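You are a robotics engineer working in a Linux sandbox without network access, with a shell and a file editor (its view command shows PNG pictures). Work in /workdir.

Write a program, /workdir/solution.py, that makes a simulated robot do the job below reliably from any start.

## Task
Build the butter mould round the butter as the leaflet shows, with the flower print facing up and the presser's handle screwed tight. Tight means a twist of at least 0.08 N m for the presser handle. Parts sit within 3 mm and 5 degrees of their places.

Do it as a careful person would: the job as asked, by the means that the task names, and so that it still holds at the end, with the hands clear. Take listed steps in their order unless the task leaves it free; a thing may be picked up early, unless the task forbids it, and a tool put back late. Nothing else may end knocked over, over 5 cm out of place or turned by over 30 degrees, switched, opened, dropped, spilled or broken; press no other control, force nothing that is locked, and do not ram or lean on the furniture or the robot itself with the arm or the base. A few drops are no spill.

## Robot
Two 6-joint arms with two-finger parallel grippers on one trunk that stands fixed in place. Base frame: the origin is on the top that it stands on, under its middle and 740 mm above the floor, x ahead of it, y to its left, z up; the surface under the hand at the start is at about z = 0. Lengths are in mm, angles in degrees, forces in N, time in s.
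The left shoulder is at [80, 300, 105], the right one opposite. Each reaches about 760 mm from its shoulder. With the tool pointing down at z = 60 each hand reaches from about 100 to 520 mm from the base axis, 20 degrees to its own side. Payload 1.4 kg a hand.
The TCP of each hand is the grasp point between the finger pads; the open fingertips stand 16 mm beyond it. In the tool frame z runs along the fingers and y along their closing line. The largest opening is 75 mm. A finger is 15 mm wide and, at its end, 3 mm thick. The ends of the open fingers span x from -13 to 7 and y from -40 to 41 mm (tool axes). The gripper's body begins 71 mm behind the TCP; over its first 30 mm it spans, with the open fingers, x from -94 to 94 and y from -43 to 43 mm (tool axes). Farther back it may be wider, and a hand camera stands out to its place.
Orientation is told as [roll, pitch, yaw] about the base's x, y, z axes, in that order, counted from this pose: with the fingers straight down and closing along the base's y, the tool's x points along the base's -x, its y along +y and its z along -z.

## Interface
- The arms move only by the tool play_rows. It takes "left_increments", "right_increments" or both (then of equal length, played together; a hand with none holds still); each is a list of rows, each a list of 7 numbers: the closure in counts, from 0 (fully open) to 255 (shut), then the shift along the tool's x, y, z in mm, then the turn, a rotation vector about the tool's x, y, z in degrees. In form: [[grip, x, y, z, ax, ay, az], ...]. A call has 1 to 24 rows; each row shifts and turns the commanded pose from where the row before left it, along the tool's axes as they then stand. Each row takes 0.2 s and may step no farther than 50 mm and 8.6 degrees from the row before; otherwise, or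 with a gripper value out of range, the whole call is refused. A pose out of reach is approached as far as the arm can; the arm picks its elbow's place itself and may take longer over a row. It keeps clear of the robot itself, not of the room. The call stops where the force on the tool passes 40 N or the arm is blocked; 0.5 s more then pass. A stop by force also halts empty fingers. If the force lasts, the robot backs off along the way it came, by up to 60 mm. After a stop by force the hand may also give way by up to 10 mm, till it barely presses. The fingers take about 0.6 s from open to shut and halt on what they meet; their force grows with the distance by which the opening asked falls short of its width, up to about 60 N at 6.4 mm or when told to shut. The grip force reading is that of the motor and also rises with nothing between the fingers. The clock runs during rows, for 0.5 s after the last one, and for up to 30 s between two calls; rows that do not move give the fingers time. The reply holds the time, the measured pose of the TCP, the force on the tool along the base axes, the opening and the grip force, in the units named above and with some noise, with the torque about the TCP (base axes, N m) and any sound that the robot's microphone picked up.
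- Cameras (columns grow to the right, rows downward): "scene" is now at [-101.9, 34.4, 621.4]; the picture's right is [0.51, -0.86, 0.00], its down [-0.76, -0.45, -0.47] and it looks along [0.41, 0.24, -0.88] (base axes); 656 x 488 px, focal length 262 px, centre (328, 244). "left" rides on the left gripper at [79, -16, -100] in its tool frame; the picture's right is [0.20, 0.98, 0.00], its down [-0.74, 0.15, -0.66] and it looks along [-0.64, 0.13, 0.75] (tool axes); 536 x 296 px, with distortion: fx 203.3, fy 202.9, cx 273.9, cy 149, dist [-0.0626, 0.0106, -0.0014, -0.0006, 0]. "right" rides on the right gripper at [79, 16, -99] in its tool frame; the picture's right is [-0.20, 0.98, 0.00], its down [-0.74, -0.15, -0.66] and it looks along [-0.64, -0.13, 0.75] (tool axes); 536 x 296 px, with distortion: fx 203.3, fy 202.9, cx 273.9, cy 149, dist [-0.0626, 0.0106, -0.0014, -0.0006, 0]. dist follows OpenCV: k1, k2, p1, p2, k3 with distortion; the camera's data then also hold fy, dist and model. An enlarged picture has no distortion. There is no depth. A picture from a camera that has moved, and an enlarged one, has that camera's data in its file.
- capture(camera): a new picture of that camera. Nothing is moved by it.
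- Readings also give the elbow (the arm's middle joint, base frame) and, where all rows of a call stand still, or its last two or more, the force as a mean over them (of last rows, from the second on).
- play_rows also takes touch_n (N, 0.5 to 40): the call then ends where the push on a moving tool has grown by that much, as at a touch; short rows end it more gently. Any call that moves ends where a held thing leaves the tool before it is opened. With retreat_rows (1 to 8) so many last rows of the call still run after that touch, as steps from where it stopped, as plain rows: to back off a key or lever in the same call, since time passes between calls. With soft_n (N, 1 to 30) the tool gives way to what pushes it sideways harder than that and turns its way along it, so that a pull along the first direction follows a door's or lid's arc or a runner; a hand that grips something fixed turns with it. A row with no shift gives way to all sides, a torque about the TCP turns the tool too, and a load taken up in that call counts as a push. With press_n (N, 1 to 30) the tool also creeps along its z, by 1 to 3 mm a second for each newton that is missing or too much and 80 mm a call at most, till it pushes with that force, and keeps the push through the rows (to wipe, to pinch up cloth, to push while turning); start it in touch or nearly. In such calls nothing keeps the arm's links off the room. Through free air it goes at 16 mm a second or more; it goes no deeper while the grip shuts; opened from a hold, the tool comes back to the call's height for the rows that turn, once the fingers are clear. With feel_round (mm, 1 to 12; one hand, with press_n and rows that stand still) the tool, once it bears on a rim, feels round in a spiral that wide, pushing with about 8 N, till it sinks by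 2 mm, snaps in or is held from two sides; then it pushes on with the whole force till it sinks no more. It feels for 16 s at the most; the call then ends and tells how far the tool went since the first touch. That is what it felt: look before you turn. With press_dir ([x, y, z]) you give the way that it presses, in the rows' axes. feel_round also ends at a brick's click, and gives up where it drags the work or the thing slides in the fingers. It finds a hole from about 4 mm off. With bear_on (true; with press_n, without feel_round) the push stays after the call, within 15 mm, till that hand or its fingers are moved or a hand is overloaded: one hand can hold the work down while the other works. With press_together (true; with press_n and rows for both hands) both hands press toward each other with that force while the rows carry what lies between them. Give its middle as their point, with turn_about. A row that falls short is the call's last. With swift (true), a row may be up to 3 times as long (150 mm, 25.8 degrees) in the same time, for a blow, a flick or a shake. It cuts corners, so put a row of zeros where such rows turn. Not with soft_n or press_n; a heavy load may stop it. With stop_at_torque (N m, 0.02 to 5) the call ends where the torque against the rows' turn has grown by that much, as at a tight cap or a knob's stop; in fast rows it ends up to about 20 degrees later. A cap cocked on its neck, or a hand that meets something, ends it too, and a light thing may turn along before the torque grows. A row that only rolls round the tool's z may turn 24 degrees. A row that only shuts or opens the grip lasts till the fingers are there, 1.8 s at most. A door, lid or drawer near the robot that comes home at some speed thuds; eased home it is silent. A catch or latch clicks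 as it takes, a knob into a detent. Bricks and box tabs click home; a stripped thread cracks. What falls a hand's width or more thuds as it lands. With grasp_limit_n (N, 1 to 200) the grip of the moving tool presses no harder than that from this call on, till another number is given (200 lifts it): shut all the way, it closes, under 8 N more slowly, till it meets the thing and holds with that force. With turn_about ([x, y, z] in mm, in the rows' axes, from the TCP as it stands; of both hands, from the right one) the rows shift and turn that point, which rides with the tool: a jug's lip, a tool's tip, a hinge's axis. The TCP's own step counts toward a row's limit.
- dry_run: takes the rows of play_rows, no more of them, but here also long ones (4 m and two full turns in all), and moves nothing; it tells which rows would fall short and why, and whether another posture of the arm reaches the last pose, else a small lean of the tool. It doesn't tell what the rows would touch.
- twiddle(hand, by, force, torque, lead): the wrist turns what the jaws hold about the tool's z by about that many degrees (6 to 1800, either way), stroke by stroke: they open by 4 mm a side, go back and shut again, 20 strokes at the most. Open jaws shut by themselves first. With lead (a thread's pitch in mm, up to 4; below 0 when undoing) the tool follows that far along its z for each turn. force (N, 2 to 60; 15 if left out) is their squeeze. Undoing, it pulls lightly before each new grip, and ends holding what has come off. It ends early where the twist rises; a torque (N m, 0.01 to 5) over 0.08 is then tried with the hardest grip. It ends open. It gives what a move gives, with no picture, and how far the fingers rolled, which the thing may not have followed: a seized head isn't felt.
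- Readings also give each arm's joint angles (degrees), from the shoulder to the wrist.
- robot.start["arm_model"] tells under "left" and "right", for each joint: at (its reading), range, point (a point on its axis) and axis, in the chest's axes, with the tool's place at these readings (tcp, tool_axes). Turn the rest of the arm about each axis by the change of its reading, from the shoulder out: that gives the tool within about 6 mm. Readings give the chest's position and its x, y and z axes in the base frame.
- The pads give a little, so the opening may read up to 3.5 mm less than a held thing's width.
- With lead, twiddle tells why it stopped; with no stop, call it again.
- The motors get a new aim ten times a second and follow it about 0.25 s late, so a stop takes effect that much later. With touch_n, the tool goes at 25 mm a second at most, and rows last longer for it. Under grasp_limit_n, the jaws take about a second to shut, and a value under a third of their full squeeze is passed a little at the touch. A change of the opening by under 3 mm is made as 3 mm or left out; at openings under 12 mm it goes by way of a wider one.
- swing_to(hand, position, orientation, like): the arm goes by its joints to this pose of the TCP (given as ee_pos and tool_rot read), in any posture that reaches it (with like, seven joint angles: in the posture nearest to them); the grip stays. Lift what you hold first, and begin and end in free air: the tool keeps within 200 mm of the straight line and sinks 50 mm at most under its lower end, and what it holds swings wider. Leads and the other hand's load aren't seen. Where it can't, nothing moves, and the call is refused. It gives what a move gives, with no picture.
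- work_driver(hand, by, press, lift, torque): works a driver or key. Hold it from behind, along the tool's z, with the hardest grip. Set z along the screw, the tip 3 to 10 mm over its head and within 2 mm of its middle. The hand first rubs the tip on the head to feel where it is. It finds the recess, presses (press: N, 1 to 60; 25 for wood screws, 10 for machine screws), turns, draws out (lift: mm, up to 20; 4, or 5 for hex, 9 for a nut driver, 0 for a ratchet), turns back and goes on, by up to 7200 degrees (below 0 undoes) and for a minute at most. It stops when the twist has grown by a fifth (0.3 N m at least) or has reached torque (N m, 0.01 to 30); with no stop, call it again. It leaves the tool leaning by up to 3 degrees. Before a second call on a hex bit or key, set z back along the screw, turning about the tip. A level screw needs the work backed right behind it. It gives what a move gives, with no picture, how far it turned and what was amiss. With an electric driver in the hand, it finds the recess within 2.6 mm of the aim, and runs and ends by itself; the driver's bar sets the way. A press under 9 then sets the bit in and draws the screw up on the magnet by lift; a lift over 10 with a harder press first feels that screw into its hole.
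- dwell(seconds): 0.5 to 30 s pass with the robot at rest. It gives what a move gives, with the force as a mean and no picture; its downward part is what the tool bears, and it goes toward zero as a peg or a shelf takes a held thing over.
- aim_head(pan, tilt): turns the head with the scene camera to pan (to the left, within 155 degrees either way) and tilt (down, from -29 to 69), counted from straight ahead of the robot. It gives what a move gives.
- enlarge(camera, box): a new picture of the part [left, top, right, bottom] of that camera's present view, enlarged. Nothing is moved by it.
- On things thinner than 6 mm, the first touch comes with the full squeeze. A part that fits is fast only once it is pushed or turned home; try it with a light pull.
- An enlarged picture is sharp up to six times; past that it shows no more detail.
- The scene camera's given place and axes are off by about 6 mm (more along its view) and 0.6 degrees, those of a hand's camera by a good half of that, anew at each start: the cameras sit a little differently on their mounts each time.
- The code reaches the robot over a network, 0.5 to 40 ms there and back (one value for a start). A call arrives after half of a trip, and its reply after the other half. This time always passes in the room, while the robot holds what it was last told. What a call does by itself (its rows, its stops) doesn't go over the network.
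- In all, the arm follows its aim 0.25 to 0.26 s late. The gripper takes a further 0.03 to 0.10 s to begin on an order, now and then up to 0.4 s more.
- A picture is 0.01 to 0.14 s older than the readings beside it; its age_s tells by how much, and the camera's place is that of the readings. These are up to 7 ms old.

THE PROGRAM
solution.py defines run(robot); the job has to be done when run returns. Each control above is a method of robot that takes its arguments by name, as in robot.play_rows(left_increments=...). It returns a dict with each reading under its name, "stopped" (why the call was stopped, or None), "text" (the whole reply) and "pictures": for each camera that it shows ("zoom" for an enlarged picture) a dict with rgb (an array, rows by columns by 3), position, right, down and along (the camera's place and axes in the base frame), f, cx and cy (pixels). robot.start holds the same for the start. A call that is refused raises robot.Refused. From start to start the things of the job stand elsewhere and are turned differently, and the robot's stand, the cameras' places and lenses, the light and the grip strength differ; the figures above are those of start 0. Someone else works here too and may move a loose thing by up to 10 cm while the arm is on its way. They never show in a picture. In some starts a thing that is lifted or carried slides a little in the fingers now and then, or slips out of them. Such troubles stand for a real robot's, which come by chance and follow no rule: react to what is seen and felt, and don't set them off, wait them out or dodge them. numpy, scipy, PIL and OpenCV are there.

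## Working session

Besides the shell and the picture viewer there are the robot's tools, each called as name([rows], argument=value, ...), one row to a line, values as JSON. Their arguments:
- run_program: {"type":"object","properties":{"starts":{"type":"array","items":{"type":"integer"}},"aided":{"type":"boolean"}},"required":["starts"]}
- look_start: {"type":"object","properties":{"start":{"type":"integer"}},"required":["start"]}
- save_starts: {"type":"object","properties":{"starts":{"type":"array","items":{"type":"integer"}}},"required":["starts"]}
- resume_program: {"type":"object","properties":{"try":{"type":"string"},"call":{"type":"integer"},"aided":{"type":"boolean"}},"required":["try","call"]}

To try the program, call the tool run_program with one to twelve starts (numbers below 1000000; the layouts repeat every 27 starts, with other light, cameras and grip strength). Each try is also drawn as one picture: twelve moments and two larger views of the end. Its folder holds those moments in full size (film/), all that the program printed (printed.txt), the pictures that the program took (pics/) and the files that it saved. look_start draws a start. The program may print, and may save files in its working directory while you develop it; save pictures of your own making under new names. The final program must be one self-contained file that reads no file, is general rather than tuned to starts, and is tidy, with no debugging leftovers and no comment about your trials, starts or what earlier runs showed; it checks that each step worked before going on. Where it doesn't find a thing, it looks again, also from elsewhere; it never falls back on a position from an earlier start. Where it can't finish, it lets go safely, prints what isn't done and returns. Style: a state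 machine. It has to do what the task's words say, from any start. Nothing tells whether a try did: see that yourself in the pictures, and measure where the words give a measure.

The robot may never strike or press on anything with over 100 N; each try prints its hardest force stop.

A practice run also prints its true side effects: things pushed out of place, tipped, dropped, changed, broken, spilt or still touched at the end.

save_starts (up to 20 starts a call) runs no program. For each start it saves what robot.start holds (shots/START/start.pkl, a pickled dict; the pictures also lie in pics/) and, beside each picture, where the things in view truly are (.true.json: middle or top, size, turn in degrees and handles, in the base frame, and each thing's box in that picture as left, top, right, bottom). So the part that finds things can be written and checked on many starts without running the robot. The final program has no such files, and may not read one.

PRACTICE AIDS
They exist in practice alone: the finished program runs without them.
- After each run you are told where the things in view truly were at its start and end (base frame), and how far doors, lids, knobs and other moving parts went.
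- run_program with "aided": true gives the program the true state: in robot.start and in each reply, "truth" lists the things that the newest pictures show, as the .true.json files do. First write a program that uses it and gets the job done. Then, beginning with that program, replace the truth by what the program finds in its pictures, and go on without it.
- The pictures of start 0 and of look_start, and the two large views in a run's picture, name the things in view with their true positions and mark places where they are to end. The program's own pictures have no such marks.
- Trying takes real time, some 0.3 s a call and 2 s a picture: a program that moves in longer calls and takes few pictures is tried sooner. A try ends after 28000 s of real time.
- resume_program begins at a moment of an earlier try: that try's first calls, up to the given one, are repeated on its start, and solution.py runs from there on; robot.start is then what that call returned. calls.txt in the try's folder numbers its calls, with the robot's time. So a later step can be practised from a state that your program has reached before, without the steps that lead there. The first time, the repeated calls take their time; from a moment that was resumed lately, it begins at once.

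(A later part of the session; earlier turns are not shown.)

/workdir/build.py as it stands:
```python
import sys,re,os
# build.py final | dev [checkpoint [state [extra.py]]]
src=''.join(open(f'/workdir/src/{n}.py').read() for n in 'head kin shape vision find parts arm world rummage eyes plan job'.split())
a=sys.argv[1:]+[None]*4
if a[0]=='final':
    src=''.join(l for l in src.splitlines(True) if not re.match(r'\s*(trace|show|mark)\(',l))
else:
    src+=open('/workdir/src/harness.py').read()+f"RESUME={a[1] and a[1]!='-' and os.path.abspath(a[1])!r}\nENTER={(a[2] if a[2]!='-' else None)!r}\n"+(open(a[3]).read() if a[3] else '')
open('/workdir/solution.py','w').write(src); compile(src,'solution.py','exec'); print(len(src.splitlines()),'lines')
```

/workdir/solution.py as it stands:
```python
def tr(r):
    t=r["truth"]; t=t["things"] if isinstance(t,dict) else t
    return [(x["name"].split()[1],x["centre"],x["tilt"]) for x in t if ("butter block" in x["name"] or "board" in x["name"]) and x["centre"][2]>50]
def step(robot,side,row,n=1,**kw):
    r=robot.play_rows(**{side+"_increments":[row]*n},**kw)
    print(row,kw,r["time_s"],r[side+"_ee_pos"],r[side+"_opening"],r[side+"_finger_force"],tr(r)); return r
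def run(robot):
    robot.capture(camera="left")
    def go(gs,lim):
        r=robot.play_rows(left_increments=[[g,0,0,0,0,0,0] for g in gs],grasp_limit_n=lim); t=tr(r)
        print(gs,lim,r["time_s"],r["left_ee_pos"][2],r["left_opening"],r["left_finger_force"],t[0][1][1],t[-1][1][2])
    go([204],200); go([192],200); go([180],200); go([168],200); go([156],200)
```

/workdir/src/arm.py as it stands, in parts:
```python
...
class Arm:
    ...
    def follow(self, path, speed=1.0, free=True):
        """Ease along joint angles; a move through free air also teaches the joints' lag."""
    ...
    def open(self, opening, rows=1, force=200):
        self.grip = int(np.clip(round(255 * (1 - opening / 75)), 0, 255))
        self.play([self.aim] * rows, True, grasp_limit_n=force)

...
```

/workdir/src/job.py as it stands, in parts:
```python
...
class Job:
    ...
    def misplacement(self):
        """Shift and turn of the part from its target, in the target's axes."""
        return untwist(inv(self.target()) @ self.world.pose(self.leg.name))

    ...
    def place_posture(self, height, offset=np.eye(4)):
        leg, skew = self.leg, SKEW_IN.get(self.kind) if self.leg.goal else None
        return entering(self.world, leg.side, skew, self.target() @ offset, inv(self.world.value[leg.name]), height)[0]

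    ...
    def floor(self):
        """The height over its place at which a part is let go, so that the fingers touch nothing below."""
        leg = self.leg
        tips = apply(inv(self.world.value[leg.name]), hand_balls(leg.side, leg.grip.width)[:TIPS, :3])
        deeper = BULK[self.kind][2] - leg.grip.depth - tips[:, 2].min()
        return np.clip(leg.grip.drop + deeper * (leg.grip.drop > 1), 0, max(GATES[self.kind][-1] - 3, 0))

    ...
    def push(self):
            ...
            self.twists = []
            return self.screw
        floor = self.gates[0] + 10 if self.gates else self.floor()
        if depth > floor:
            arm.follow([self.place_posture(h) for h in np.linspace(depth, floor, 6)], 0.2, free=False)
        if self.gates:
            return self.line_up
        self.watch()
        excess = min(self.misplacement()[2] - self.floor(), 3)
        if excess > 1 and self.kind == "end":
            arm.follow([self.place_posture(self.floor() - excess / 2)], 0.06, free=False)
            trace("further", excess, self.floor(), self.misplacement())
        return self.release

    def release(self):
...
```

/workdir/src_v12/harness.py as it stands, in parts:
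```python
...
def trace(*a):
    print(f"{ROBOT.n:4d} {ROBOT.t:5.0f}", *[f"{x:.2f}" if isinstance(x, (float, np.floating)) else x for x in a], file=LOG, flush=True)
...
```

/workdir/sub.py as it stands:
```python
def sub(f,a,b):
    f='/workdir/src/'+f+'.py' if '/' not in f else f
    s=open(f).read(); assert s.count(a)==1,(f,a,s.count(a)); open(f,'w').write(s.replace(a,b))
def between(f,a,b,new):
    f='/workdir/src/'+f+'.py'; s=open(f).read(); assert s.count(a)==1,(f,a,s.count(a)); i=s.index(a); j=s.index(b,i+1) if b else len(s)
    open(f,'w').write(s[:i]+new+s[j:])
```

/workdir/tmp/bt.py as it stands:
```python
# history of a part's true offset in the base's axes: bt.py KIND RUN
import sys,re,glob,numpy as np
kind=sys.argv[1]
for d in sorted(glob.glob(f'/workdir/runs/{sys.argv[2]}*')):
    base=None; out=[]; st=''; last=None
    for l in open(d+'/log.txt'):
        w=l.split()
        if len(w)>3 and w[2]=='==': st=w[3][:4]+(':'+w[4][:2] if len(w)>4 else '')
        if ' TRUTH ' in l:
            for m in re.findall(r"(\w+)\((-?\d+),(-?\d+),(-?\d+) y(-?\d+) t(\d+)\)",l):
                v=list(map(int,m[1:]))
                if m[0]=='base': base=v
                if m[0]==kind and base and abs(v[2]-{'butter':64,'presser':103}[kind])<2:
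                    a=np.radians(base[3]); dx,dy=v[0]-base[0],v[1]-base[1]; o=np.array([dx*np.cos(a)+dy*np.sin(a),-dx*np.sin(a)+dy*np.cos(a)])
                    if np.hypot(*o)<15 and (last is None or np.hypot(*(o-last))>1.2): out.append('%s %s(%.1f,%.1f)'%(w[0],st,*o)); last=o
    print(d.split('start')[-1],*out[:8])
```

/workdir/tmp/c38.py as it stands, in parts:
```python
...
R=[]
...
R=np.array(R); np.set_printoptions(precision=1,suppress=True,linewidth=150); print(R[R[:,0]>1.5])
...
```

```bash
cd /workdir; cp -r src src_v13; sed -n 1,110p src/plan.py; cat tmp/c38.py
```

```text
# ---------------------------------------------------------------- planning grips and paths

Grip = namedtuple("Grip", "T width slack depth drop cost")
Node = namedtuple("Node", "goal T entry skew")
Leg = namedtuple("Leg", "name side grip spin goal place cost")
# The heights over its place at which a part has to find its way into, or on to, something.
GATES = {"plate": [7], "butter": [-1.5], "side": [8], "end": [68], "yoke": [30, 8], "presser": [8], "handle": [14]}
# The height of the line about which a part may be tipped on its way in, and by how many degrees at each height.
SKEW_IN = {"yoke": (22, [0, 8, 20], [6, 12, 22]), "end": (0, [30, 55, 68], [0, 3, 7])}
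SKEW_OUT = {"yoke": (36, [0], [25]), "butter": (24, [0, 30], [10, 20]), "plate": (6, [0, 10], [4, 12]),
            "presser": (8, [0, 10], [4, 12]), "side": (70, [0], [5]), "end": (62, [0], [5])}
CLEAR = 8.0


def hand_balls(side, opening):
    """Balls (x, y, z, radius) that fill the hand, in the tool's axes; the first are the points of the fingers' ends."""
    half, eye = opening / 2, -17 if side == "left" else 17
    tips = [(x, s * (half + y), z, 0) for z, back, front, inner, outer in np.linspace(FINGER[0], FINGER[1], TIPS // 8)
            for x in (back, front) for y in (inner, outer) for s in (-1, 1)]
    bones = [(x, s * (half + y), z, r) for z, back, y, r in ((-25, -33, 7.5, 9), (-45, -52, 13, 14))
             for x in np.linspace(back, -2, 4) for s in (-1, 1)]
    body = [(x, y, -71, 21) for x in (-78, -44, -10) for y in (-max(half + 12, 28), 0, max(half + 12, 28))]
    rest = [(-44, 0, z, 38) for z in (-110, -150, -190)] + [(85, eye, -112, 25), (55, eye, -112, 18), (20, 0, -112, 18)]
    return np.array(tips + bones + body + rest, float)


TIPS = 64
HAND = len(hand_balls("left", 0))
UNDERSIDE = np.array([(-78, 0, -71, 21), (-44, 0, -110, 38), (87, 0, -107, 25), (-33, 0, -25, 9)], float)
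ARM_BALLS = [np.array(b, float) for b in ([(0, 0, 264, 55), (0, 0, 190, 45)], [(-20, 0, z, 50) for z in (50, 120, 190, 252)],
                                          [(0, 0, 35, 42), (-30, 0, 74, 40), (-65, 0, 74, 40)])]


def pinch(top, width, depth, drop=0.0, xs=(0,), yaws=(0,), cost=0.0):
    """Grips at many leans about the closing line, with the fingertips this deep below a top face; they let go at the height drop."""
    grips = []
    for lean in range(-45, 66, 5):
        a = np.radians(lean)
        low = max(z * np.cos(a) + u * np.sin(a) for u, z in ((6.5, 6), (-6, 6), (-25, -20)))
        grips += [Grip(top @ shift(x, 0, low - depth) @ turn("z", yaw) @ turn("y", 180 - lean) @ shift(z=-10),
                       width, min(18, 75 - width), depth, drop, cost + (lean / 45) ** 2) for x in xs for yaw in yaws]
    return grips


TOP = {kind: shift(z=bulk[2]) for kind, bulk in BULK.items()}
GRIPS = {
    "plate": pinch(TOP["plate"], 50, 9.5) + pinch(TOP["plate"], 50, 9.5, xs=(-42, -21, 21, 42), cost=1.0),
    "butter": pinch(TOP["butter"], 47, 32),
    "side": pinch(TOP["side"], 12, 20, 1, (-75, 0, 75), (0, 180)) + pinch(TOP["side"], 12, 24, 1, (-88, 88), (0, 180), 1.5)
    + pinch(TOP["side"], 12, 9, 5, yaws=(0, 180), cost=9.0),
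    "end": pinch(TOP["end"], 11.4, 6.5, 3) + pinch(TOP["end"], 11.4, 6.5, 3, (-13, 13), cost=1.0)
    + pinch(TOP["end"], 11.4, 10, 9.5, cost=6.0) + pinch(TOP["end"], 58, 11, 14.5, yaws=(90,), cost=10.0),
    "yoke": pinch(TOP["yoke"], 14, 12, 1) + pinch(TOP["yoke"], 14, 12, 3, (-40, 40), cost=1.0),
    "presser": pinch(TOP["presser"], 50, 7.5, 5) + pinch(TOP["presser"], 50, 7.5, 5, (-42, -21, 21, 42), cost=2.0),
    "handle": [Grip(shift(z=35) @ turn("y", 180 - lean) @ shift(z=-6), 36, 18, 26, 0, (lean / 120) ** 2) for lean in range(-130, 131, 5)],
}


def fits(kind, grip):
    """Whether the open hand keeps clear of the part itself."""
    balls, planes = hand_balls("left", grip.width + 6), SHAPES[kind].planes
    return ((planes[..., :3] @ apply(grip.T, balls[:, :3]).T - planes[..., 3:]).max(1) > 0.7 * balls[:, 3] + 1).all()


def righting_grips(kind):
    """Grips from all sides, to stand a fallen part up; a side board that lies flat is too wide for all but those on a corner tooth."""
    x, y, z, _ = BULK[kind]
    middle, half = (shift(z=32), [51, 7, 10]) if kind == "yoke" else (centre(kind), [x, y, z / 2])
    grips = []
    for R in Rotation.create_group("O").as_matrix().round() if kind not in ("butter", "handle") else []:
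        along, across, up = np.abs(R.T @ half)
        if across < 31:
            xs = np.unique(np.clip([12 - along, 24 - along, 0, along - 24, along - 12], -max(along - 12, 0), max(along - 12, 0)))
            grips += pinch(middle @ pose(R) @ shift(z=up), 2 * across, min(2 * up - 2.2, 16), np.inf, xs, cost=1.0)[::2]
        if kind == "side" and R[0, 1] and R[1, 2]:
            for end in (-95.25, 95.25):
                for grip in pinch(shift(end, 0, 72) @ pose(R) @ shift(z=6), 9.5, 10, np.inf, cost=3.0):
                    outward = (grip._replace(T=shift(z=d) @ grip.T, slack=10) for d in np.arange(3, 7.6, 0.5))
                    grips += itertools.islice((g for g in outward if fits(kind, g)), 1)
    return [grip for grip in grips if fits(kind, grip)]


def cramped_grips(kind):
    """Grips with the fingers barely open, for a part that stands close to something; they leave room to tilt round the handle."""
    return [grip._replace(T=grip.T @ shift(z=-4 * (kind == "handle")), slack=7, cost=grip.cost + 4) for grip in GRIPS[kind]]


def way_in(kind, part, hold):
    """The direction from which the fingers slide on to a part, and how far they go past its outline."""
    tool = part @ hold
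    tilt = tool[..., 2, 1:2]
    way = UP - tilt * tool[..., :3, 1] - 0.15 * np.abs(tilt) * tool[..., :3, 2]
    way = (way / np.linalg.norm(way, axis=-1, keepdims=True))[..., None]
    tips = apply(tool, [(6.5, 0, 16), (-6, 0, 16), (-25, 0, -10)])
    return way[..., 0], (apply(part, corners(kind)[::1 + 12 * (kind == "handle")]) @ way).max((-2, -1)) - (tips @ way).min((-2, -1))


def skin(kind):
    """Balls that cover a carried thing."""
    x, y, z, r = BULK[kind]
    points = grid(np.linspace(-x, x, int(x / 8) + 1), np.linspace(-y, y, int(y / 12) + 1 + (y > 0)), [r, z / 2, z - r])
    return np.c_[points, np.full(len(points), r)]


class Solids:
    """Boxes with rounded outlines, each given as a pose and a bulk."""

    def __init__(self, solids):
exec(open('/workdir/tmp/rp.py').read().split("if __name__")[0])
import re
R=[]
for d in sorted(glob.glob('runs/0[3-5]*/log.txt')):
    if d[5:8] in('047','048','049','053','054','055','035','039') or d[5:8]<'033': continue
    L=open(d).read().splitlines()
    for i,l in enumerate(L):
        if '== release' in l and l.split()[4]=='end':
            j=next((k for k in range(i,len(L)) if '== check' in L[k]),i); nxt=L[i:j]
            prev=[x for x in L[max(i-60,0):i] if ' watch [' in x]
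            leg=[x for x in L[:i] if ' LEG ' in x][-1]
            if 'TRUTH' in ''.join(nxt) and prev and ' None ' not in leg and leg.split()[-1]!='58':
                t=max([int(m) for x in nxt for m in re.findall(r'side\(\S+,5\d y\S+ t(\d+)',x)]+[0])
                bs=lambda ls:[np.array(m,float) for x in ls for m in re.findall(r'butter\((-?\d+),(-?\d+),',x)]
                j2=next((k for k in range(j,len(L)) if ' CHECK ' in L[k]),j)
                b0=bs(L[:i])[-1]; b1=(bs(L[i:j2]) or [b0])[-1]
                vs=[np.array(x.split(),float) for x in re.findall(r'\[(.*?)\]',prev[-1])]
                g=np.array(re.findall(r'\[(.*?)\]',leg)[0].split(),float); lean=float(leg.split('lean')[1].split()[0])
                tool=shift(*g)@turn('y',180-lean)@inv(twist(vs[1]))
                tip=apply(tool,[(6.5,0,16),(-6,0,16)])[:,2]+25+vs[0][2]-85
                rl=[np.array(re.findall(r'\[(.*?)\]',x)[0].split(),float)[2] for x in nxt if 'opened' in x] or [0]
                R.append((np.hypot(*(b1-b0)),t,tip.min(),vs[0][2],lean,rl[0],int(d[5:8]),int(d.split('start')[1].split('/')[0]),int(l.split()[0])))
R=np.array(R); np.set_printoptions(precision=1,suppress=True,linewidth=150); print(R[R[:,0]>1.5])
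for a,b in ((-9,1),(1,2),(2,3),(3,4),(4,5),(5,6),(6,8),(8,99)):
    m=(R[:,2]>=a)&(R[:,2]<b); print(a,b,m.sum(),'butter',(R[m,0]>1.5).sum(),'side',(R[m,1]>3).sum())
```

```bash
cd /workdir; timeout 300 python3 tmp/c38.py; grep -h "further" runs/059_*/log.txt | cut -c1-150
```

```text
[[  4.1   0.    2.2   0.8  20.   -0.3  41.  137.  228. ]
 [  3.    0.    1.6   2.   20.   -0.6  41.  144.  252. ]
 [  6.1   0.    4.6   3.4  20.   -0.1  52.  244.  332. ]
 [  3.2   0.    2.5   1.3  40.   -1.8  59.  254.  389. ]]
-9 1 0 butter 0 side 0
1 2 6 butter 1 side 0
2 3 18 butter 2 side 0
3 4 27 butter 0 side 0
4 5 33 butter 1 side 0
5 6 42 butter 0 side 2
6 8 33 butter 0 side 7
8 99 12 butter 0 side 5
 360   430 further 1.15 2.68 [ 0.1  -0.4   1.76  0.04  0.16  0.06]
 411   498 further 3 2.81 [ 0.57 -0.44  4.43 -0.28 -0.01  0.08]
 317   384 further 1.05 1.44 [-0.4   0.62  1.12 -0.01  0.5  -0.08]
 317   362 further 1.23 2.11 [-0.42 -0.59  1.74  0.14 -0.39 -0.  ]
 365   428 further 2.00 3.04 [-0.59  0.2  -0.12  0.17  0.04  0.05]
 448   572 further 1.63 0.00 [-0.05  0.68 -0.81 -0.03  0.05 -0.1 ]
 294   420 further 1.01 3.28 [ 1.23 -1.11  3.28 -0.11 -0.09 -0.26]
 286   327 further 1.71 2.03 [-0.93 -0.4   0.68 -0.21  0.41  0.28]
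 272   336 further 2.60 2.53 [ 0.07 -0.25 -0.26 -0.41  0.07  0.11]
 329   418 further 1.25 6.44 [ 0.27 -0.08  5.55 -0.15 -0.07 -0.27]
 242   278 further 1.79 2.17 [-0.08 -0.63  2.85 -0.14 -0.1  -0.17]
 310   403 further 3 3.17 [ 0.42 -0.13  0.09  0.03 -0.24 -0.01]
```

```bash
cd /workdir; cat >> tmp/c38.py <<'E'
print(np.percentile(R[:,5],[0,2,5,10,25,50,75,95,100])); print(R[R[:,5]<-1])
E
timeout 300 python3 tmp/c38.py | tail -20
PYTHONPATH=. python3 - <<'E'
from sub import *
sub('job','''        excess = min(self.misplacement()[2] - self.floor(), 3)
        if excess > 1 and self.kind == "end":
            arm.follow([self.place_posture(self.floor() - excess / 2)], 0.06, free=False)
            trace("further", excess, self.floor(), self.misplacement())
        return self.release
''','''        return self.level if self.kind == "end" else self.release

    def level(self):
        """An end board is let go low enough not to jolt the sides, yet with the fingertips over the butter."""
        for spare in (2, 3, 9, 9):
            excess = self.misplacement()[2] - self.floor()
            trace("level", excess, self.floor(), self.misplacement())
            if -0.5 < excess < spare:
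                break
            self.arm.follow([self.place_posture(self.floor() + 0.7 - np.clip(excess, -3, 3) / 3)], 0.06, free=False)
        return self.release
''')
E
cat tmp/x.py; python3 build.py dev - - tmp/x.py; python3 -c "import ast;ast.parse(open('solution.py').read())"
```

```text
 [  0.   12.   12.9  10.5  15.   -5.6  40.   54.  391. ]
 [  0.    0.    3.7   3.5  45.   -2.8  40.   79.  294. ]
 [  0.    1.    3.6   2.2  25.   -1.   41.  149.  288. ]
 [  0.    0.    4.7   2.3  35.   -2.4  42.  186.  277. ]
 [  0.    0.    3.3   3.4  40.   -3.3  42.  186.  321. ]
 [  0.    0.    8.2   6.2  40.   -1.8  45.  173.  385. ]
 [  0.    0.    6.9   6.   45.   -2.9  45.  173.  442. ]
 [  0.    0.    7.    7.2  25.   -1.8  45.  193.  263. ]
 [  0.    0.    6.5   4.5  30.   -1.   45.  197.  275. ]
 [  0.    0.    4.8   4.1  50.   -1.8  45.  197.  352. ]
 [  0.    1.    4.6   1.9  50.   -3.4  45.  212.  441. ]
 [  0.    0.    4.2   1.1  45.   -1.4  45.  214.  289. ]
 [  0.    0.    6.5   3.3  30.   -2.7  50.  219.  439. ]
 [  0.    0.    6.5   4.2  45.   -1.6  50.  227.  389. ]
 [  1.    0.    2.3   0.5  35.   -1.5  50.  240.  350. ]
 [  0.    0.    5.4   4.1  20.   -1.1  52.  245.  284. ]
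 [  0.    0.    5.    4.1  25.   -1.8  52.  245.  330. ]
 [  0.    0.    6.    3.3  40.   -2.8  59.  253.  317. ]
 [  3.2   0.    2.5   1.3  40.   -1.8  59.  254.  389. ]
 [  0.    0.    3.9   4.   30.   -1.1  59.  256.  249. ]]
PATIENCE=6
2632 lines
```

run_program(starts=[255,254,261,262,263,264,265,266,267,268,269,282], aided=true)

```text
start 255: the program ran to its end; ended at 1202 s after 924 calls; force stops 0; side effects: none; picture: runs/062_start255/film.png
truly, at the start (base frame, mm): butter mould base middle [394.0, 231.0, 18.0], turned -7.0 degrees; flower print plate middle [180.0, 46.0, 6.0], turned 39.0 degrees; chilled butter block middle [411.0, 69.0, 24.0], turned -1.0 degrees; grooved side board middle [359.0, 425.0, 46.0], turned -111.0 degrees; end board middle [256.0, 414.0, 42.0], turned -21.0 degrees; clamping yoke middle [105.0, 547.0, 21.0], turned -92.0 degrees; grooved side board middle [316.0, 442.0, 46.0], turned -111.0 degrees; end board middle [289.0, 502.0, 42.0], turned -21.0 degrees; clamping yoke middle [140.0, 446.0, 21.0], turned -5.0 degrees; presser plate middle [155.0, -186.0, 15.0], turned 118.0 degrees; presser handle middle [274.0, -268.0, 17.0], turned -138.0 degrees; milk setting bowl middle [582.0, -293.0, 42.0], turned -92.0 degrees; board rack middle [316.0, 442.0, 11.0], turned -111.0 degrees; butter saucer middle [345.0, -55.0, 6.0], turned -92.0 degrees; cream crock middle [624.0, 656.0, 97.0], turned -92.0 degrees
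truly, at the end (base frame, mm): butter mould base middle [394.0, 232.0, 18.0], turned -7.0 degrees; grooved side board middle [397.0, 264.0, 58.0], turned -7.0 degrees; end board middle [454.0, 224.0, 62.0], turned 173.0 degrees; clamping yoke middle [310.0, 242.0, 87.0], turned 173.0 degrees; grooved side board middle [389.0, 200.0, 58.0], turned 173.0 degrees; end board middle [332.0, 238.0, 62.0], turned 173.0 degrees; clamping yoke middle [476.0, 222.0, 87.0], turned -7.0 degrees; presser plate middle [393.0, 232.0, 103.0], turned 171.0 degrees; presser handle middle [393.0, 232.0, 130.0], turned -171.0 degrees
The mould is built and its handle is tight.

start 254: the program ran to its end; ended at 1230 s after 910 calls; force stops 0; side effects: none; picture: runs/062_start254/film.png
truly, at the start (base frame, mm): butter mould base middle [297.0, -202.0, 18.0], turned 17.0 degrees; flower print plate middle [91.0, -433.0, 6.0], turned -4.0 degrees; chilled butter block middle [359.0, -631.0, 24.0], turned -25.0 degrees; grooved side board middle [389.0, 41.0, 46.0], turned -126.0 degrees; end board middle [287.0, 57.0, 42.0], turned -36.0 degrees; clamping yoke middle [146.0, 116.0, 21.0], turned 27.0 degrees; grooved side board middle [352.0, 68.0, 46.0], turned -126.0 degrees; end board middle [342.0, 133.0, 42.0], turned -36.0 degrees; clamping yoke middle [408.0, 260.0, 21.0], turned 163.0 degrees; presser plate middle [230.0, -718.0, 15.0], turned 106.0 degrees; presser handle middle [446.0, -436.0, 17.0], turned 177.0 degrees; leaflet middle [583.0, -301.0, 133.0], turned -89.0 degrees; butter saucer middle [347.0, -460.0, 6.0], turned -90.0 degrees; cream crock middle [604.0, 260.0, 97.0], turned -90.0 degrees; board rack middle [352.0,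 68.0, 11.0], turned -126.0 degrees; milk setting bowl middle [591.0, -690.0, 42.0], turned -90.0 degrees
truly, at the end (base frame, mm): butter mould base middle [297.0, -202.0, 18.0], turned 17.0 degrees; chilled butter block middle [296.0, -202.0, 64.0], turned 16.0 degrees; grooved side board middle [288.0, -171.0, 58.0], turned 16.0 degrees; end board middle [237.0, -219.0, 62.0], turned 16.0 degrees; clamping yoke middle [377.0, -179.0, 87.0], turned 16.0 degrees; grooved side board middle [306.0, -233.0, 58.0], turned -164.0 degrees; end board middle [356.0, -184.0, 62.0], turned -164.0 degrees; clamping yoke middle [217.0, -225.0, 87.0], turned 16.0 degrees; presser plate middle [296.0, -202.0, 103.0], turned -165.0 degrees; presser handle middle [296.0, -202.0, 130.0], turned 60.0 degrees
The mould is built and its handle is tight.

start 261: the program ran to its end; ended at 1070 s after 811 calls; force stops 0; side effects: none; picture: runs/062_start261/film.png
truly, at the start (base frame, mm): butter mould base middle [259.0, -223.0, 18.0], turned -85.0 degrees; flower print plate middle [112.0, -468.0, 6.0], turned 134.0 degrees; chilled butter block middle [433.0, -261.0, 24.0], turned 134.0 degrees; grooved side board middle [259.0, 90.0, 46.0], turned -76.0 degrees; end board middle [180.0, 23.0, 42.0], turned 14.0 degrees; clamping yoke middle [411.0, -161.0, 21.0], turned -61.0 degrees; grooved side board middle [214.0, 79.0, 46.0], turned -76.0 degrees; end board middle [158.0, 114.0, 42.0], turned 14.0 degrees; clamping yoke middle [252.0, 272.0, 21.0], turned 50.0 degrees; presser plate middle [156.0, -606.0, 15.0], turned 25.0 degrees; presser handle middle [406.0, -690.0, 17.0], turned -177.0 degrees; butter saucer middle [392.0,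 -450.0, 6.0], turned -82.0 degrees; cream crock middle [548.0, 298.0, 97.0], turned -82.0 degrees; board rack middle [214.0, 79.0, 11.0], turned -76.0 degrees; leaflet middle [651.0, -146.0, 133.0], turned -89.0 degrees; milk setting bowl middle [666.0, -645.0, 42.0], turned -82.0 degrees
truly, at the end (base frame, mm): butter mould base middle [259.0, -223.0, 18.0], turned -86.0 degrees; grooved side board middle [226.0, -225.0, 58.0], turned 94.0 degrees; end board middle [254.0, -161.0, 62.0], turned -86.0 degrees; clamping yoke middle [252.0, -140.0, 87.0], turned -86.0 degrees; grooved side board middle [290.0, -220.0, 58.0], turned -86.0 degrees; end board middle [263.0, -284.0, 62.0], turned -86.0 degrees; clamping yoke middle [264.0, -305.0, 87.0], turned -86.0 degrees; presser plate middle [258.0, -221.0, 103.0], turned -87.0 degrees; presser handle middle [258.0, -221.0, 130.0], turned -131.0 degrees
The mould is built and its handle is tight.

start 262: the program ran to its end; ended at 1080 s after 787 calls; force stops 0; side effects: none; picture: runs/062_start262/film.png
truly, at the start (base frame, mm): butter mould base middle [293.0, 56.0, 18.0], turned -96.0 degrees; flower print plate middle [102.0, -94.0, 6.0], turned -144.0 degrees; chilled butter block middle [462.0, 7.0, 24.0], turned 65.0 degrees; grooved side board middle [424.0, 310.0, 46.0], turned -84.0 degrees; end board middle [338.0, 253.0, 42.0], turned 6.0 degrees; clamping yoke middle [154.0, 166.0, 21.0], turned 171.0 degrees; grooved side board middle [379.0, 305.0, 46.0], turned -84.0 degrees; end board middle [328.0, 347.0, 42.0], turned 6.0 degrees; clamping yoke middle [204.0, 408.0, 21.0], turned -164.0 degrees; presser plate middle [212.0, -306.0, 15.0], turned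 71.0 degrees; presser handle middle [223.0, -195.0, 17.0], turned -14.0 degrees; board rack middle [379.0, 305.0, 11.0], turned -84.0 degrees; butter saucer middle [333.0, -189.0, 6.0], turned -96.0 degrees; milk setting bowl middle [553.0, -444.0, 42.0], turned -96.0 degrees; cream crock middle [661.0, 500.0, 97.0], turned -96.0 degrees; leaflet middle [646.0, -33.0, 133.0], turned -101.0 degrees
truly, at the end (base frame, mm): butter mould base middle [293.0, 56.0, 18.0], turned -96.0 degrees; flower print plate middle [293.0, 56.0, 34.0], turned -96.0 degrees; chilled butter block middle [293.0, 56.0, 64.0], turned 85.0 degrees; grooved side board middle [326.0, 53.0, 58.0], turned -96.0 degrees; end board middle [299.0, 118.0, 62.0], turned 84.0 degrees; clamping yoke middle [285.0, -26.0, 87.0], turned 84.0 degrees; grooved side board middle [261.0, 60.0, 58.0], turned 84.0 degrees; end board middle [287.0, -5.0, 62.0], turned -96.0 degrees; clamping yoke middle [303.0, 138.0, 87.0], turned -96.0 degrees; presser plate middle [294.0, 58.0, 103.0], turned -98.0 degrees; presser handle middle [294.0, 58.0, 130.0], turned -177.0 degrees
The mould is built and its handle is tight.

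start 263: the program ran to its end; ended at 1242 s after 884 calls; force stops 0; side effects: none; picture: runs/062_start263/film.png
truly, at the start (base frame, mm): butter mould base middle [423.0, -207.0, 18.0], turned 115.0 degrees; flower print plate middle [204.0, -281.0, 6.0], turned -64.0 degrees; chilled butter block middle [97.0, -459.0, 24.0], turned 80.0 degrees; grooved side board middle [240.0, 48.0, 46.0], turned -96.0 degrees; end board middle [144.0, 11.0, 42.0], turned -6.0 degrees; clamping yoke middle [372.0, 357.0, 21.0], turned 108.0 degrees; grooved side board middle [194.0, 53.0, 46.0], turned -96.0 degrees; end board middle [153.0, 104.0, 42.0], turned -6.0 degrees; clamping yoke middle [415.0, 89.0, 21.0], turned 91.0 degrees; presser plate middle [205.0, -572.0, 15.0], turned 161.0 degrees; presser handle middle [360.0, -616.0, 17.0], turned 158.0 degrees; butter saucer middle [332.0, -444.0, 6.0], turned -94.0 degrees; cream crock middle [633.0, 258.0, 97.0], turned -94.0 degrees; leaflet middle [661.0, -288.0, 133.0], turned -93.0 degrees; board rack middle [194.0, 53.0, 11.0], turned -96.0 degrees; milk setting bowl middle [562.0, -689.0, 42.0], turned -94.0 degrees
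truly, at the end (base frame, mm): butter mould base middle [423.0, -207.0, 18.0], turned 114.0 degrees; chilled butter block middle [423.0, -208.0, 64.0], turned -66.0 degrees; grooved side board middle [452.0, -194.0, 58.0], turned -66.0 degrees; end board middle [397.0, -151.0, 62.0], turned -66.0 degrees; clamping yoke middle [457.0, -283.0, 87.0], turned 114.0 degrees; grooved side board middle [393.0, -220.0, 58.0], turned 114.0 degrees; end board middle [449.0, -263.0, 62.0], turned -66.0 degrees; clamping yoke middle [388.0, -131.0, 87.0], turned 114.0 degrees; presser plate middle [422.0, -206.0, 103.0], turned -67.0 degrees; presser handle middle [422.0, -206.0, 130.0], turned 86.0 degrees
The mould is built and its handle is tight.

start 264: the program ran to its end; ended at 1193 s after 851 calls; force stops 0; side effects: none; picture: runs/062_start264/film.png
truly, at the start (base frame, mm): butter mould base middle [327.0, 22.0, 18.0], turned -61.0 degrees; flower print plate middle [186.0, -211.0, 6.0], turned -170.0 degrees; chilled butter block middle [212.0, -408.0, 24.0], turned 112.0 degrees; grooved side board middle [320.0, 283.0, 46.0], turned -84.0 degrees; end board middle [234.0, 227.0, 42.0], turned 6.0 degrees; clamping yoke middle [452.0, 329.0, 21.0], turned -148.0 degrees; grooved side board middle [275.0, 278.0, 46.0], turned -84.0 degrees; end board middle [224.0, 320.0, 42.0], turned 6.0 degrees; clamping yoke middle [379.0, 476.0, 21.0], turned -24.0 degrees; presser plate middle [386.0, -448.0, 15.0], turned 84.0 degrees; presser handle middle [250.0, -271.0, 17.0], turned 102.0 degrees; butter saucer middle [371.0, -219.0, 6.0], turned -84.0 degrees; board rack middle [275.0, 278.0, 11.0], turned -84.0 degrees; cream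 crock middle [548.0, 524.0, 97.0], turned -84.0 degrees; leaflet middle [660.0, 179.0, 133.0], turned -89.0 degrees; milk setting bowl middle [639.0, -422.0, 42.0], turned -84.0 degrees
truly, at the end (base frame, mm): butter mould base middle [327.0, 22.0, 18.0], turned -61.0 degrees; grooved side board middle [355.0, 38.0, 58.0], turned -61.0 degrees; end board middle [357.0, -31.0, 62.0], turned -62.0 degrees; clamping yoke middle [287.0, 95.0, 87.0], turned -61.0 degrees; grooved side board middle [299.0, 7.0, 58.0], turned 119.0 degrees; end board middle [297.0, 76.0, 62.0], turned -61.0 degrees; clamping yoke middle [368.0, -50.0, 87.0], turned -61.0 degrees; presser plate middle [327.0, 23.0, 103.0], turned -63.0 degrees; presser handle middle [327.0, 23.0, 130.0], turned -166.0 degrees
The mould is built and its handle is tight.

start 265: the program ran to its end; ended at 1207 s after 870 calls; force stops 0; side effects: none; picture: runs/062_start265/film.png
truly, at the start (base frame, mm): butter mould base middle [400.0, 23.0, 18.0], turned -24.0 degrees; flower print plate middle [169.0, -34.0, 6.0], turned 66.0 degrees; chilled butter block middle [302.0, -450.0, 24.0], turned -4.0 degrees; grooved side board middle [417.0, 279.0, 46.0], turned -103.0 degrees; end board middle [317.0, 254.0, 42.0], turned -13.0 degrees; clamping yoke middle [188.0, 468.0, 21.0], turned -31.0 degrees; grooved side board middle [372.0, 290.0, 46.0], turned -103.0 degrees; end board middle [338.0, 346.0, 42.0], turned -13.0 degrees; clamping yoke middle [332.0, 486.0, 21.0], turned 177.0 degrees; presser plate middle [189.0, -320.0, 15.0], turned -72.0 degrees; presser handle middle [287.0, -364.0, 17.0], turned 173.0 degrees; board rack middle [372.0, 290.0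, 11.0], turned -103.0 degrees; butter saucer middle [347.0, -240.0, 6.0], turned -90.0 degrees; milk setting bowl middle [593.0, -469.0, 42.0], turned -90.0 degrees; cream crock middle [599.0, 481.0, 97.0], turned -90.0 degrees; leaflet middle [686.0, -25.0, 133.0], turned -91.0 degrees
truly, at the end (base frame, mm): butter mould base middle [400.0, 23.0, 18.0], turned -24.0 degrees; chilled butter block middle [399.0, 22.0, 64.0], turned -25.0 degrees; grooved side board middle [413.0, 52.0, 58.0], turned -24.0 degrees; end board middle [343.0, 48.0, 62.0], turned -24.0 degrees; clamping yoke middle [475.0, -12.0, 87.0], turned -24.0 degrees; grooved side board middle [386.0, -7.0, 58.0], turned 156.0 degrees; end board middle [455.0, -2.0, 62.0], turned -24.0 degrees; clamping yoke middle [323.0, 56.0, 87.0], turned -24.0 degrees; presser plate middle [399.0, 23.0, 103.0], turned 154.0 degrees; presser handle middle [399.0, 23.0, 130.0], turned 119.0 degrees
The mould is built and its handle is tight.

start 266: the program ran to its end; ended at 1202 s after 920 calls; force stops 0; side effects: none; picture: runs/062_start266/film.png
truly, at the start (base frame, mm): butter mould base middle [398.0, 187.0, 18.0], turned -19.0 degrees; flower print plate middle [149.0, -6.0, 6.0], turned 99.0 degrees; chilled butter block middle [257.0, -64.0, 24.0], turned -101.0 degrees; grooved side board middle [453.0, 466.0, 46.0], turned -110.0 degrees; end board middle [350.0, 454.0, 42.0], turned -20.0 degrees; clamping yoke middle [524.0, 490.0, 21.0], turned 171.0 degrees; grooved side board middle [409.0, 482.0, 46.0], turned -110.0 degrees; end board middle [383.0, 543.0, 42.0], turned -20.0 degrees; clamping yoke middle [444.0, 745.0, 21.0], turned -63.0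 degrees; presser plate middle [53.0, -125.0, 15.0], turned 51.0 degrees; presser handle middle [269.0, -235.0, 17.0], turned -39.0 degrees; milk setting bowl middle [534.0, -302.0, 42.0], turned -102.0 degrees; board rack middle [409.0, 482.0, 11.0], turned -110.0 degrees; butter saucer middle [342.0, -27.0, 6.0], turned -102.0 degrees
truly, at the end (base frame, mm): butter mould base middle [398.0, 187.0, 18.0], turned -19.0 degrees; grooved side board middle [409.0, 218.0, 58.0], turned -20.0 degrees; end board middle [340.0, 208.0, 62.0], turned -20.0 degrees; clamping yoke middle [319.0, 215.0, 87.0], turned 160.0 degrees; grooved side board middle [387.0, 157.0, 58.0], turned 160.0 degrees; end board middle [456.0, 167.0, 62.0], turned 160.0 degrees; clamping yoke middle [476.0, 159.0, 87.0], turned -20.0 degrees; presser plate middle [397.0, 188.0, 103.0], turned 159.0 degrees; presser handle middle [397.0, 188.0, 130.0], turned -47.0 degrees
The mould is built and its handle is tight.

start 267: the program ran to its end; ended at 1250 s after 953 calls; force stops 0; side effects: none; picture: runs/062_start267/film.png
truly, at the start (base frame, mm): butter mould base middle [300.0, -186.0, 18.0], turned 18.0 degrees; flower print plate middle [487.0, -554.0, 6.0], turned -133.0 degrees; chilled butter block middle [494.0, -190.0, 24.0], turned -86.0 degrees; grooved side board middle [343.0, 160.0, 46.0], turned -52.0 degrees; end board middle [300.0, 66.0, 42.0], turned 38.0 degrees; clamping yoke middle [254.0, -71.0, 21.0], turned 117.0 degrees; grooved side board middle [307.0, 131.0, 46.0], turned -52.0 degrees; end board middle [242.0, 140.0, 42.0], turned 38.0 degrees; clamping yoke middle [258.0, 335.0, 21.0], turned -156.0 degrees; presser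 plate middle [195.0, -441.0, 15.0], turned 123.0 degrees; presser handle middle [336.0, -418.0, 17.0], turned 73.0 degrees; board rack middle [307.0, 131.0, 11.0], turned -52.0 degrees; cream crock middle [522.0, 414.0, 97.0], turned -78.0 degrees; butter saucer middle [428.0, -344.0, 6.0], turned -78.0 degrees; leaflet middle [646.0, 2.0, 133.0], turned -64.0 degrees
truly, at the end (base frame, mm): butter mould base middle [300.0, -186.0, 18.0], turned 18.0 degrees; chilled butter block middle [299.0, -185.0, 64.0], turned 18.0 degrees; grooved side board middle [290.0, -155.0, 58.0], turned 18.0 degrees; end board middle [241.0, -206.0, 62.0], turned 18.0 degrees; clamping yoke middle [378.0, -161.0, 87.0], turned 18.0 degrees; grooved side board middle [310.0, -217.0, 58.0], turned -162.0 degrees; end board middle [358.0, -167.0, 62.0], turned 18.0 degrees; clamping yoke middle [221.0, -211.0, 87.0], turned -162.0 degrees; presser plate middle [300.0, -186.0, 103.0], turned -164.0 degrees; presser handle middle [300.0, -186.0, 130.0], turned -134.0 degrees
The mould is built and its handle is tight.

start 268: the program ran to its end; ended at 1071 s after 820 calls; force stops 0; side effects: none; picture: runs/062_start268/film.png
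truly, at the start (base frame, mm): butter mould base middle [285.0, -239.0, 18.0], turned 162.0 degrees; flower print plate middle [186.0, -416.0, 6.0], turned 94.0 degrees; chilled butter block middle [36.0, -492.0, 24.0], turned 128.0 degrees; grooved side board middle [343.0, 19.0, 46.0], turned -104.0 degrees; end board middle [242.0, -4.0, 42.0], turned -14.0 degrees; clamping yoke middle [452.0, -30.0, 21.0], turned -19.0 degrees; grooved side board middle [298.0, 30.0, 46.0], turned -104.0 degrees; end board middle [265.0, 87.0, 42.0], turned -14.0 degrees; clamping yoke middle [124.0, -69.0, 21.0], turned -169.0 degrees; presser plate middle [200.0, -675.0, 15.0], turned -28.0 degrees; presser handle middle [402.0, -505.0, 17.0], turned -177.0 degrees; leaflet middle [609.0, -269.0, 133.0], turned -99.0 degrees; butter saucer middle [306.0, -461.0, 6.0], turned -97.0 degrees; cream crock middle [642.0, 225.0, 97.0], turned -97.0 degrees; board rack middle [298.0, 30.0, 11.0], turned -104.0 degrees; milk setting bowl middle [522.0, -718.0, 42.0], turned -97.0 degrees
truly, at the end (base frame, mm): butter mould base middle [285.0, -239.0, 18.0], turned 162.0 degrees; chilled butter block middle [284.0, -239.0, 64.0], turned 162.0 degrees; grooved side board middle [295.0, -208.0, 58.0], turned -18.0 degrees; end board middle [226.0, -219.0, 62.0], turned -18.0 degrees; clamping yoke middle [364.0, -265.0, 87.0], turned -18.0 degrees; grooved side board middle [274.0, -269.0, 58.0], turned 162.0 degrees; end board middle [343.0, -258.0, 62.0], turned -18.0 degrees; clamping yoke middle [205.0, -212.0, 87.0], turned 162.0 degrees; presser plate middle [284.0, -238.0, 103.0], turned -20.0 degrees; presser handle middle [284.0, -238.0, 130.0], turned -140.0 degrees
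The mould is built and its handle is tight.

start 269: the program ran to its end; ended at 949 s after 734 calls; force stops 0; side effects: none; picture: runs/062_start269/film.png
truly, at the start (base frame, mm): butter mould base middle [343.0, 276.0, 18.0], turned 114.0 degrees; flower print plate middle [114.0, -180.0, 6.0], turned -77.0 degrees; chilled butter block middle [333.0, 14.0, 28.0], turned -86.0 degrees; grooved side board middle [267.0, 531.0, 46.0], turned -84.0 degrees; end board middle [180.0, 475.0, 42.0], turned 6.0 degrees; clamping yoke middle [76.0, 612.0, 21.0], turned 113.0 degrees; grooved side board middle [221.0, 526.0, 46.0], turned -84.0 degrees; end board middle [170.0, 568.0, 42.0], turned 6.0 degrees; clamping yoke middle [83.0, 766.0, 21.0], turned -123.0 degrees; presser plate middle [149.0, 178.0, 15.0], turned -98.0 degrees; presser handle middle [183.0, -24.0, 17.0], turned 85.0 degrees; leaflet middle [590.0, 409.0, 133.0], turned -79.0 degrees; milk setting bowl middle [586.0, -168.0, 42.0], turned -83.0 degrees; butter saucer middle [333.0, 14.0, 6.0], turned -86.0 degrees; board rack middle [221.0, 526.0, 11.0], turned -84.0 degrees
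truly, at the end (base frame, mm): butter mould base middle [343.0, 276.0, 18.0], turned 114.0 degrees; chilled butter block middle [342.0, 275.0, 64.0], turned -65.0 degrees; grooved side board middle [373.0, 289.0, 58.0], turned -66.0 degrees; end board middle [367.0, 219.0, 62.0], turned -67.0 degrees; clamping yoke middle [310.0, 352.0, 87.0], turned 114.0 degrees; grooved side board middle [313.0, 263.0, 58.0], turned 114.0 degrees; end board middle [318.0, 332.0, 62.0], turned -67.0 degrees; clamping yoke middle [376.0, 200.0, 87.0], turned 114.0 degrees; presser plate middle [343.0, 277.0, 103.0], turned 112.0 degrees; presser handle middle [343.0, 277.0, 130.0], turned -174.0 degrees
The mould is built and its handle is tight.

start 282: the program ran to its end; ended at 1170 s after 911 calls; force stops 0; side effects: none; picture: runs/062_start282/film.png
truly, at the start (base frame, mm): butter mould base middle [394.0, 231.0, 18.0], turned -7.0 degrees; flower print plate middle [180.0, 46.0, 6.0], turned 39.0 degrees; chilled butter block middle [411.0, 69.0, 24.0], turned -1.0 degrees; grooved side board middle [359.0, 425.0, 46.0], turned -111.0 degrees; end board middle [256.0, 414.0, 42.0], turned -21.0 degrees; clamping yoke middle [105.0, 547.0, 21.0], turned -92.0 degrees; grooved side board middle [316.0, 442.0, 46.0], turned -111.0 degrees; end board middle [289.0, 502.0, 42.0], turned -21.0 degrees; clamping yoke middle [140.0, 446.0, 21.0], turned -5.0 degrees; presser plate middle [155.0, -186.0, 15.0], turned 118.0 degrees; presser handle middle [274.0, -268.0, 17.0], turned -138.0 degrees; milk setting bowl middle [582.0, -293.0, 42.0], turned -92.0 degrees; board rack middle [316.0, 442.0, 11.0], turned -111.0 degrees; butter saucer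 middle [345.0, -55.0, 6.0], turned -92.0 degrees; cream crock middle [624.0, 656.0, 97.0], turned -92.0 degrees
truly, at the end (base frame, mm): butter mould base middle [394.0, 232.0, 18.0], turned -7.0 degrees; grooved side board middle [397.0, 264.0, 58.0], turned -7.0 degrees; end board middle [454.0, 225.0, 62.0], turned 173.0 degrees; clamping yoke middle [311.0, 242.0, 87.0], turned 173.0 degrees; grooved side board middle [389.0, 200.0, 58.0], turned 173.0 degrees; end board middle [332.0, 238.0, 62.0], turned 173.0 degrees; clamping yoke middle [476.0, 222.0, 87.0], turned -7.0 degrees; presser plate middle [393.0, 232.0, 103.0], turned 171.0 degrees; presser handle middle [393.0, 232.0, 130.0], turned 50.0 degrees
The mould is built and its handle is tight.
```

```bash
cd /workdir; cp -r src src_v14; grep -H "SETBACK\|Error" runs/062_*/log.txt | cut -c1-150; python3 tmp/bt.py butter 062; python3 tmp/bt.py presser 062; grep -H " level " runs/062_*/log.txt | grep -v == | cut -c10-110
```

```text
runs/062_start255/log.txt: 114   131 SETBACK the butter does not sit right
runs/062_start261/log.txt:  33    53 SETBACK the plate is not under the hand
runs/062_start266/log.txt:  74    87 SETBACK the butter is not under the hand
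runs/062_start267/log.txt: 329   414 SETBACK the end 2 does not sit right
runs/062_start282/log.txt: 123   135 SETBACK the butter does not sit right
254 142 rele:bu(-1.0,0.3)
255 92 line:bu(-2.1,0.7) 102 rele:bu(-3.0,-0.4) 156 line:bu(-1.0,-0.1)
261 152 rele:bu(-1.1,-0.9)
262 100 line:bu(-0.0,-0.0)
263 115 rele:bu(-0.9,0.4)
264 91 line:bu(-0.9,0.5) 97 line:bu(-0.1,-2.2) 115 rele:bu(-0.5,-0.9)
265 117 line:bu(-2.2,0.1) 131 line:bu(-0.1,-2.2) 141 rele:bu(0.4,-0.9)
266 118 line:bu(-1.9,-0.7)
267 106 rele:bu(-1.0,0.3)
268 144 rele:bu(1.0,0.3)
269 95 line:bu(0.0,0.0) 96 line:bu(-0.5,1.3)
282 111 rele:bu(-3.8,-1.5) 161 line:bu(-1.0,-0.1)
254 629 push:pr(-0.7,1.2) 739 scre:ha(-1.9,0.6) 741 scre:ha(-0.7,1.2) 763 scre:ha(-1.3,2.5) 765 scre:ha(-0.7,1.2) 776 scre:ha(0.0,0.0) 785 regr:ha(-0.7,1.2) 787 scre:ha(0.0,0.0)
255 642 push:pr(-1.0,-0.1) 718 push:ha(-1.9,-1.2) 720 scre:ha(0.2,-2.0) 721 scre:ha(-1.0,-0.1) 770 regr:ha(0.1,-1.0) 773 scre:ha(-2.1,0.7) 801 scre:ha(-1.0,-0.1) 804 scre:ha(-2.1,0.7)
261 536 push:pr(-0.1,-1.0) 613 push:ha(-1.0,0.1) 618 scre:ha(-1.1,-1.9) 622 scre:ha(-2.1,-0.9) 652 scre:ha(-1.0,0.1) 653 scre:ha(-2.1,-0.9) 670 scre:ha(-3.0,0.2) 679 scre:ha(-1.0,0.1)
262 466 push:pr(1.0,0.1) 609 regr:ha(-0.1,1.0) 612 scre:ha(-1.0,-0.1) 637 regr:ha(-2.1,0.8) 644 scre:ha(-1.2,1.9) 648 scre:ha(-2.1,0.8) 649 scre:ha(-1.2,1.9) 651 scre:ha(-2.1,0.8)
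263 562 rele:pr(0.9,-0.4) 683 scre:ha(-0.4,-0.9) 704 scre:ha(0.4,0.9) 709 scre:ha(-0.9,0.4) 755 regr:ha(-0.1,2.2) 758 scre:ha(0.4,0.9) 763 scre:ha(-1.4,1.7) 767 scre:ha(-0.9,0.4)
264 563 rele:pr(-0.9,0.5) 680 scre:ha(0.9,-0.5) 681 scre:ha(-0.5,-0.9) 685 scre:ha(0.9,-0.5) 700 regr:ha(0.5,0.9) 704 scre:ha(0.9,-0.5) 709 scre:ha(-0.5,-0.9) 736 scre:ha(-2.2,0.1)
265 573 push:pr(-0.9,-0.4) 655 push:ha(0.9,0.4) 658 scre:ha(0.4,-0.9) 678 scre:ha(-1.4,-1.7) 688 scre:ha(0.4,-0.9) 709 scre:ha(-1.4,-1.7) 727 scre:ha(-0.9,-0.4) 729 scre:ha(0.4,-0.9)
266 637 rele:pr(0.9,0.3) 739 regr:ha(2.5,-1.2) 742 scre:ha(0.0,0.0) 752 scre:ha(1.3,-0.6) 755 scre:ha(0.0,0.0) 771 scre:ha(-1.3,0.6) 779 scre:ha(0.0,0.0) 792 regr:ha(-2.5,1.2)
267 634 push:pr(-0.6,1.3) 755 push:ha(-1.3,-0.6) 769 scre:ha(0.0,0.0) 773 scre:ha(0.6,-1.3) 781 regr:ha(0.0,0.0) 793 scre:ha(-1.9,0.6) 797 scre:ha(-0.6,-1.9) 809 scre:ha(-1.0,0.3)
268 540 rele:pr(0.9,-2.9) 622 scre:ha(1.6,-1.6) 636 scre:ha(-0.6,-1.3) 648 scre:ha(1.3,-0.6) 650 scre:ha(0.6,-1.9) 651 scre:ha(-0.6,-1.3) 654 scre:ha(0.0,0.0) 658 scre:ha(0.6,1.3)
269 450 rele:pr(-0.5,1.3) 539 scre:ha(1.3,0.5) 549 scre:ha(0.0,0.0) 562 scre:ha(-1.3,-0.5) 574 scre:ha(-1.8,0.8) 585 regr:ha(-1.9,3.0) 586 scre:ha(-0.5,1.3) 587 scre:ha(0.8,1.8)
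282 623 rele:pr(0.0,0.0) 708 scre:ha(-1.1,0.9) 710 scre:ha(-0.2,2.0) 714 scre:ha(0.9,1.1) 731 scre:ha(-1.1,0.9) 756 regr:ha(0.0,0.0) 784 scre:ha(-2.1,0.7) 794 scre:ha(-1.0,-0.1)
start254/log.txt: 351   438 level 3.77 2.66 [-0.45 -0.1   6.43  0.09 -0.15  0.17]
start254/log.txt: 352   444 level 0.79 2.66 [-0.27  0.01  3.45  0.02  0.03  0.1 ]
start254/log.txt: 429   542 level 2.47 2.68 [-0.07  0.5   5.15  0.01 -0.09  0.27]
start254/log.txt: 430   548 level 2.17 2.68 [-0.12  0.01  4.85  0.   -0.14  0.06]
start255/log.txt: 324   386 level 1.09 1.72 [-0.02 -0.36  2.81 -0.37 -0.27 -0.53]
start255/log.txt: 435   526 level -2.86 3.06 [-2.1  -0.26  0.2  -0.07  1.52  0.33]
start255/log.txt: 436   532 level -1.13 3.06 [-1.44 -0.95  1.93 -0.35  0.3   0.03]
start255/log.txt: 437   534 level -0.92 3.06 [-1.13 -0.8   2.14 -0.28  0.16 -0.11]
start255/log.txt: 438   535 level -2.27 3.06 [-1.44 -0.44  0.79  0.01  0.26 -0.07]
start261/log.txt: 283   335 level -0.06 3.84 [-1.41 -0.07  3.79 -0.03  1.58 -0.09]
start261/log.txt: 327   393 level 0.17 3.06 [-1.31 -0.39  3.23  0.06  1.45  0.33]
start262/log.txt: 237   282 level 2.14 1.67 [ 1.66 -0.54  3.81 -0.12 -1.6   0.12]
start262/log.txt: 238   288 level -0.99 1.67 [-0.01  1.12  0.68  0.74  0.24 -0.01]
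start262/log.txt: 239   289 level 0.51 1.67 [ 0.4   0.64  2.19  0.55  0.03 -0.08]
start262/log.txt: 286   344 level 1.31 3.73 [ 0.8   0.2   5.04 -0.28 -0.15  0.03]
start263/log.txt: 297   418 level 0.77 2.49 [ 0.43 -0.38  3.26  0.02  0.17  0.15]
start263/log.txt: 353   487 level 4.79 3.30 [-1.1   0.13  8.09  0.05  1.66 -0.17]
start263/log.txt: 354   495 level 1.01 3.30 [-0.49  0.83  4.31 -0.24  0.24 -0.17]
start264/log.txt: 291   346 level 0.68 3.57 [-0.78  0.14  4.25 -0.2   0.08 -0.28]
start264/log.txt: 337   404 level 1.28 0.23 [ 0.15 -0.21  1.52 -0.44  0.28 -0.09]
start265/log.txt: 291   363 level 1.87 5.92 [0.85 0.02 7.79 0.37 0.18 0.08]
start265/log.txt: 351   435 level -1.33 4.64 [0.27 0.41 3.31 0.17 0.07 0.18]
start265/log.txt: 352   445 level -0.39 4.64 [ 0.76 -0.2   4.25 -0.18 -0.2   0.01]
start266/log.txt: 326   370 level 2.28 3.94 [-0.41  0.76  6.21  0.11  0.13 -0.15]
start266/log.txt: 327   374 level 1.70 3.94 [ 0.33  0.8   5.64  0.13  0.06 -0.24]
start266/log.txt: 412   480 level -0.03 3.89 [ 0.73  0.29  3.86 -0.05  0.01  0.2 ]
start267/log.txt: 313   395 level -0.87 1.00 [ 0.16  0.38  0.13 -0.08  0.37  0.1 ]
start267/log.txt: 314   400 level -1.44 1.00 [ 0.04 -0.25 -0.44  0.01  0.45  0.08]
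start267/log.txt: 315   401 level -1.29 1.00 [ 0.07 -0.01 -0.29 -0.17  0.43 -0.12]
start267/log.txt: 316   402 level -0.58 1.00 [ 1.01 -0.57  0.42 -0.07  0.23 -0.07]
start267/log.txt: 399   500 level 2.84 2.45 [-0.8  -0.48  5.3  -0.07 -0.2  -0.04]
start267/log.txt: 400   508 level 2.58 2.45 [ 0.19  0.7   5.04  0.06 -0.42  0.1 ]
start267/log.txt: 448   560 level 1.38 1.09 [ 0.48 -0.44  2.47 -0.13 -0.16 -0.23]
start268/log.txt: 310   372 level 2.67 1.10 [ 0.13  0.17  3.78  0.13 -0.05  0.16]
start268/log.txt: 311   378 level 0.99 1.10 [ 1.02 -0.81  2.09  0.06 -0.14 -0.07]
start268/log.txt: 359   444 level 1.20 2.14 [-0.89 -0.5   3.33 -0.05  0.58 -0.01]
start269/log.txt: 247   262 level 1.19 2.49 [-2.11 -0.45  3.68 -0.02  2.02 -0.31]
start269/log.txt: 290   314 level 2.66 2.69 [-0.95  0.46  5.35  0.08  1.49 -0.08]
start269/log.txt: 291   322 level -0.26 2.69 [-0.33 -0.42  2.43 -0.42  0.36  0.26]
start282/log.txt: 333   380 level 1.33 2.96 [-0.38 -0.23  4.29 -0.47 -0.25 -0.62]
start282/log.txt: 429   507 level 1.27 3.72 [-0.21 -0.23  5.   -0.05  1.18  0.23]
```

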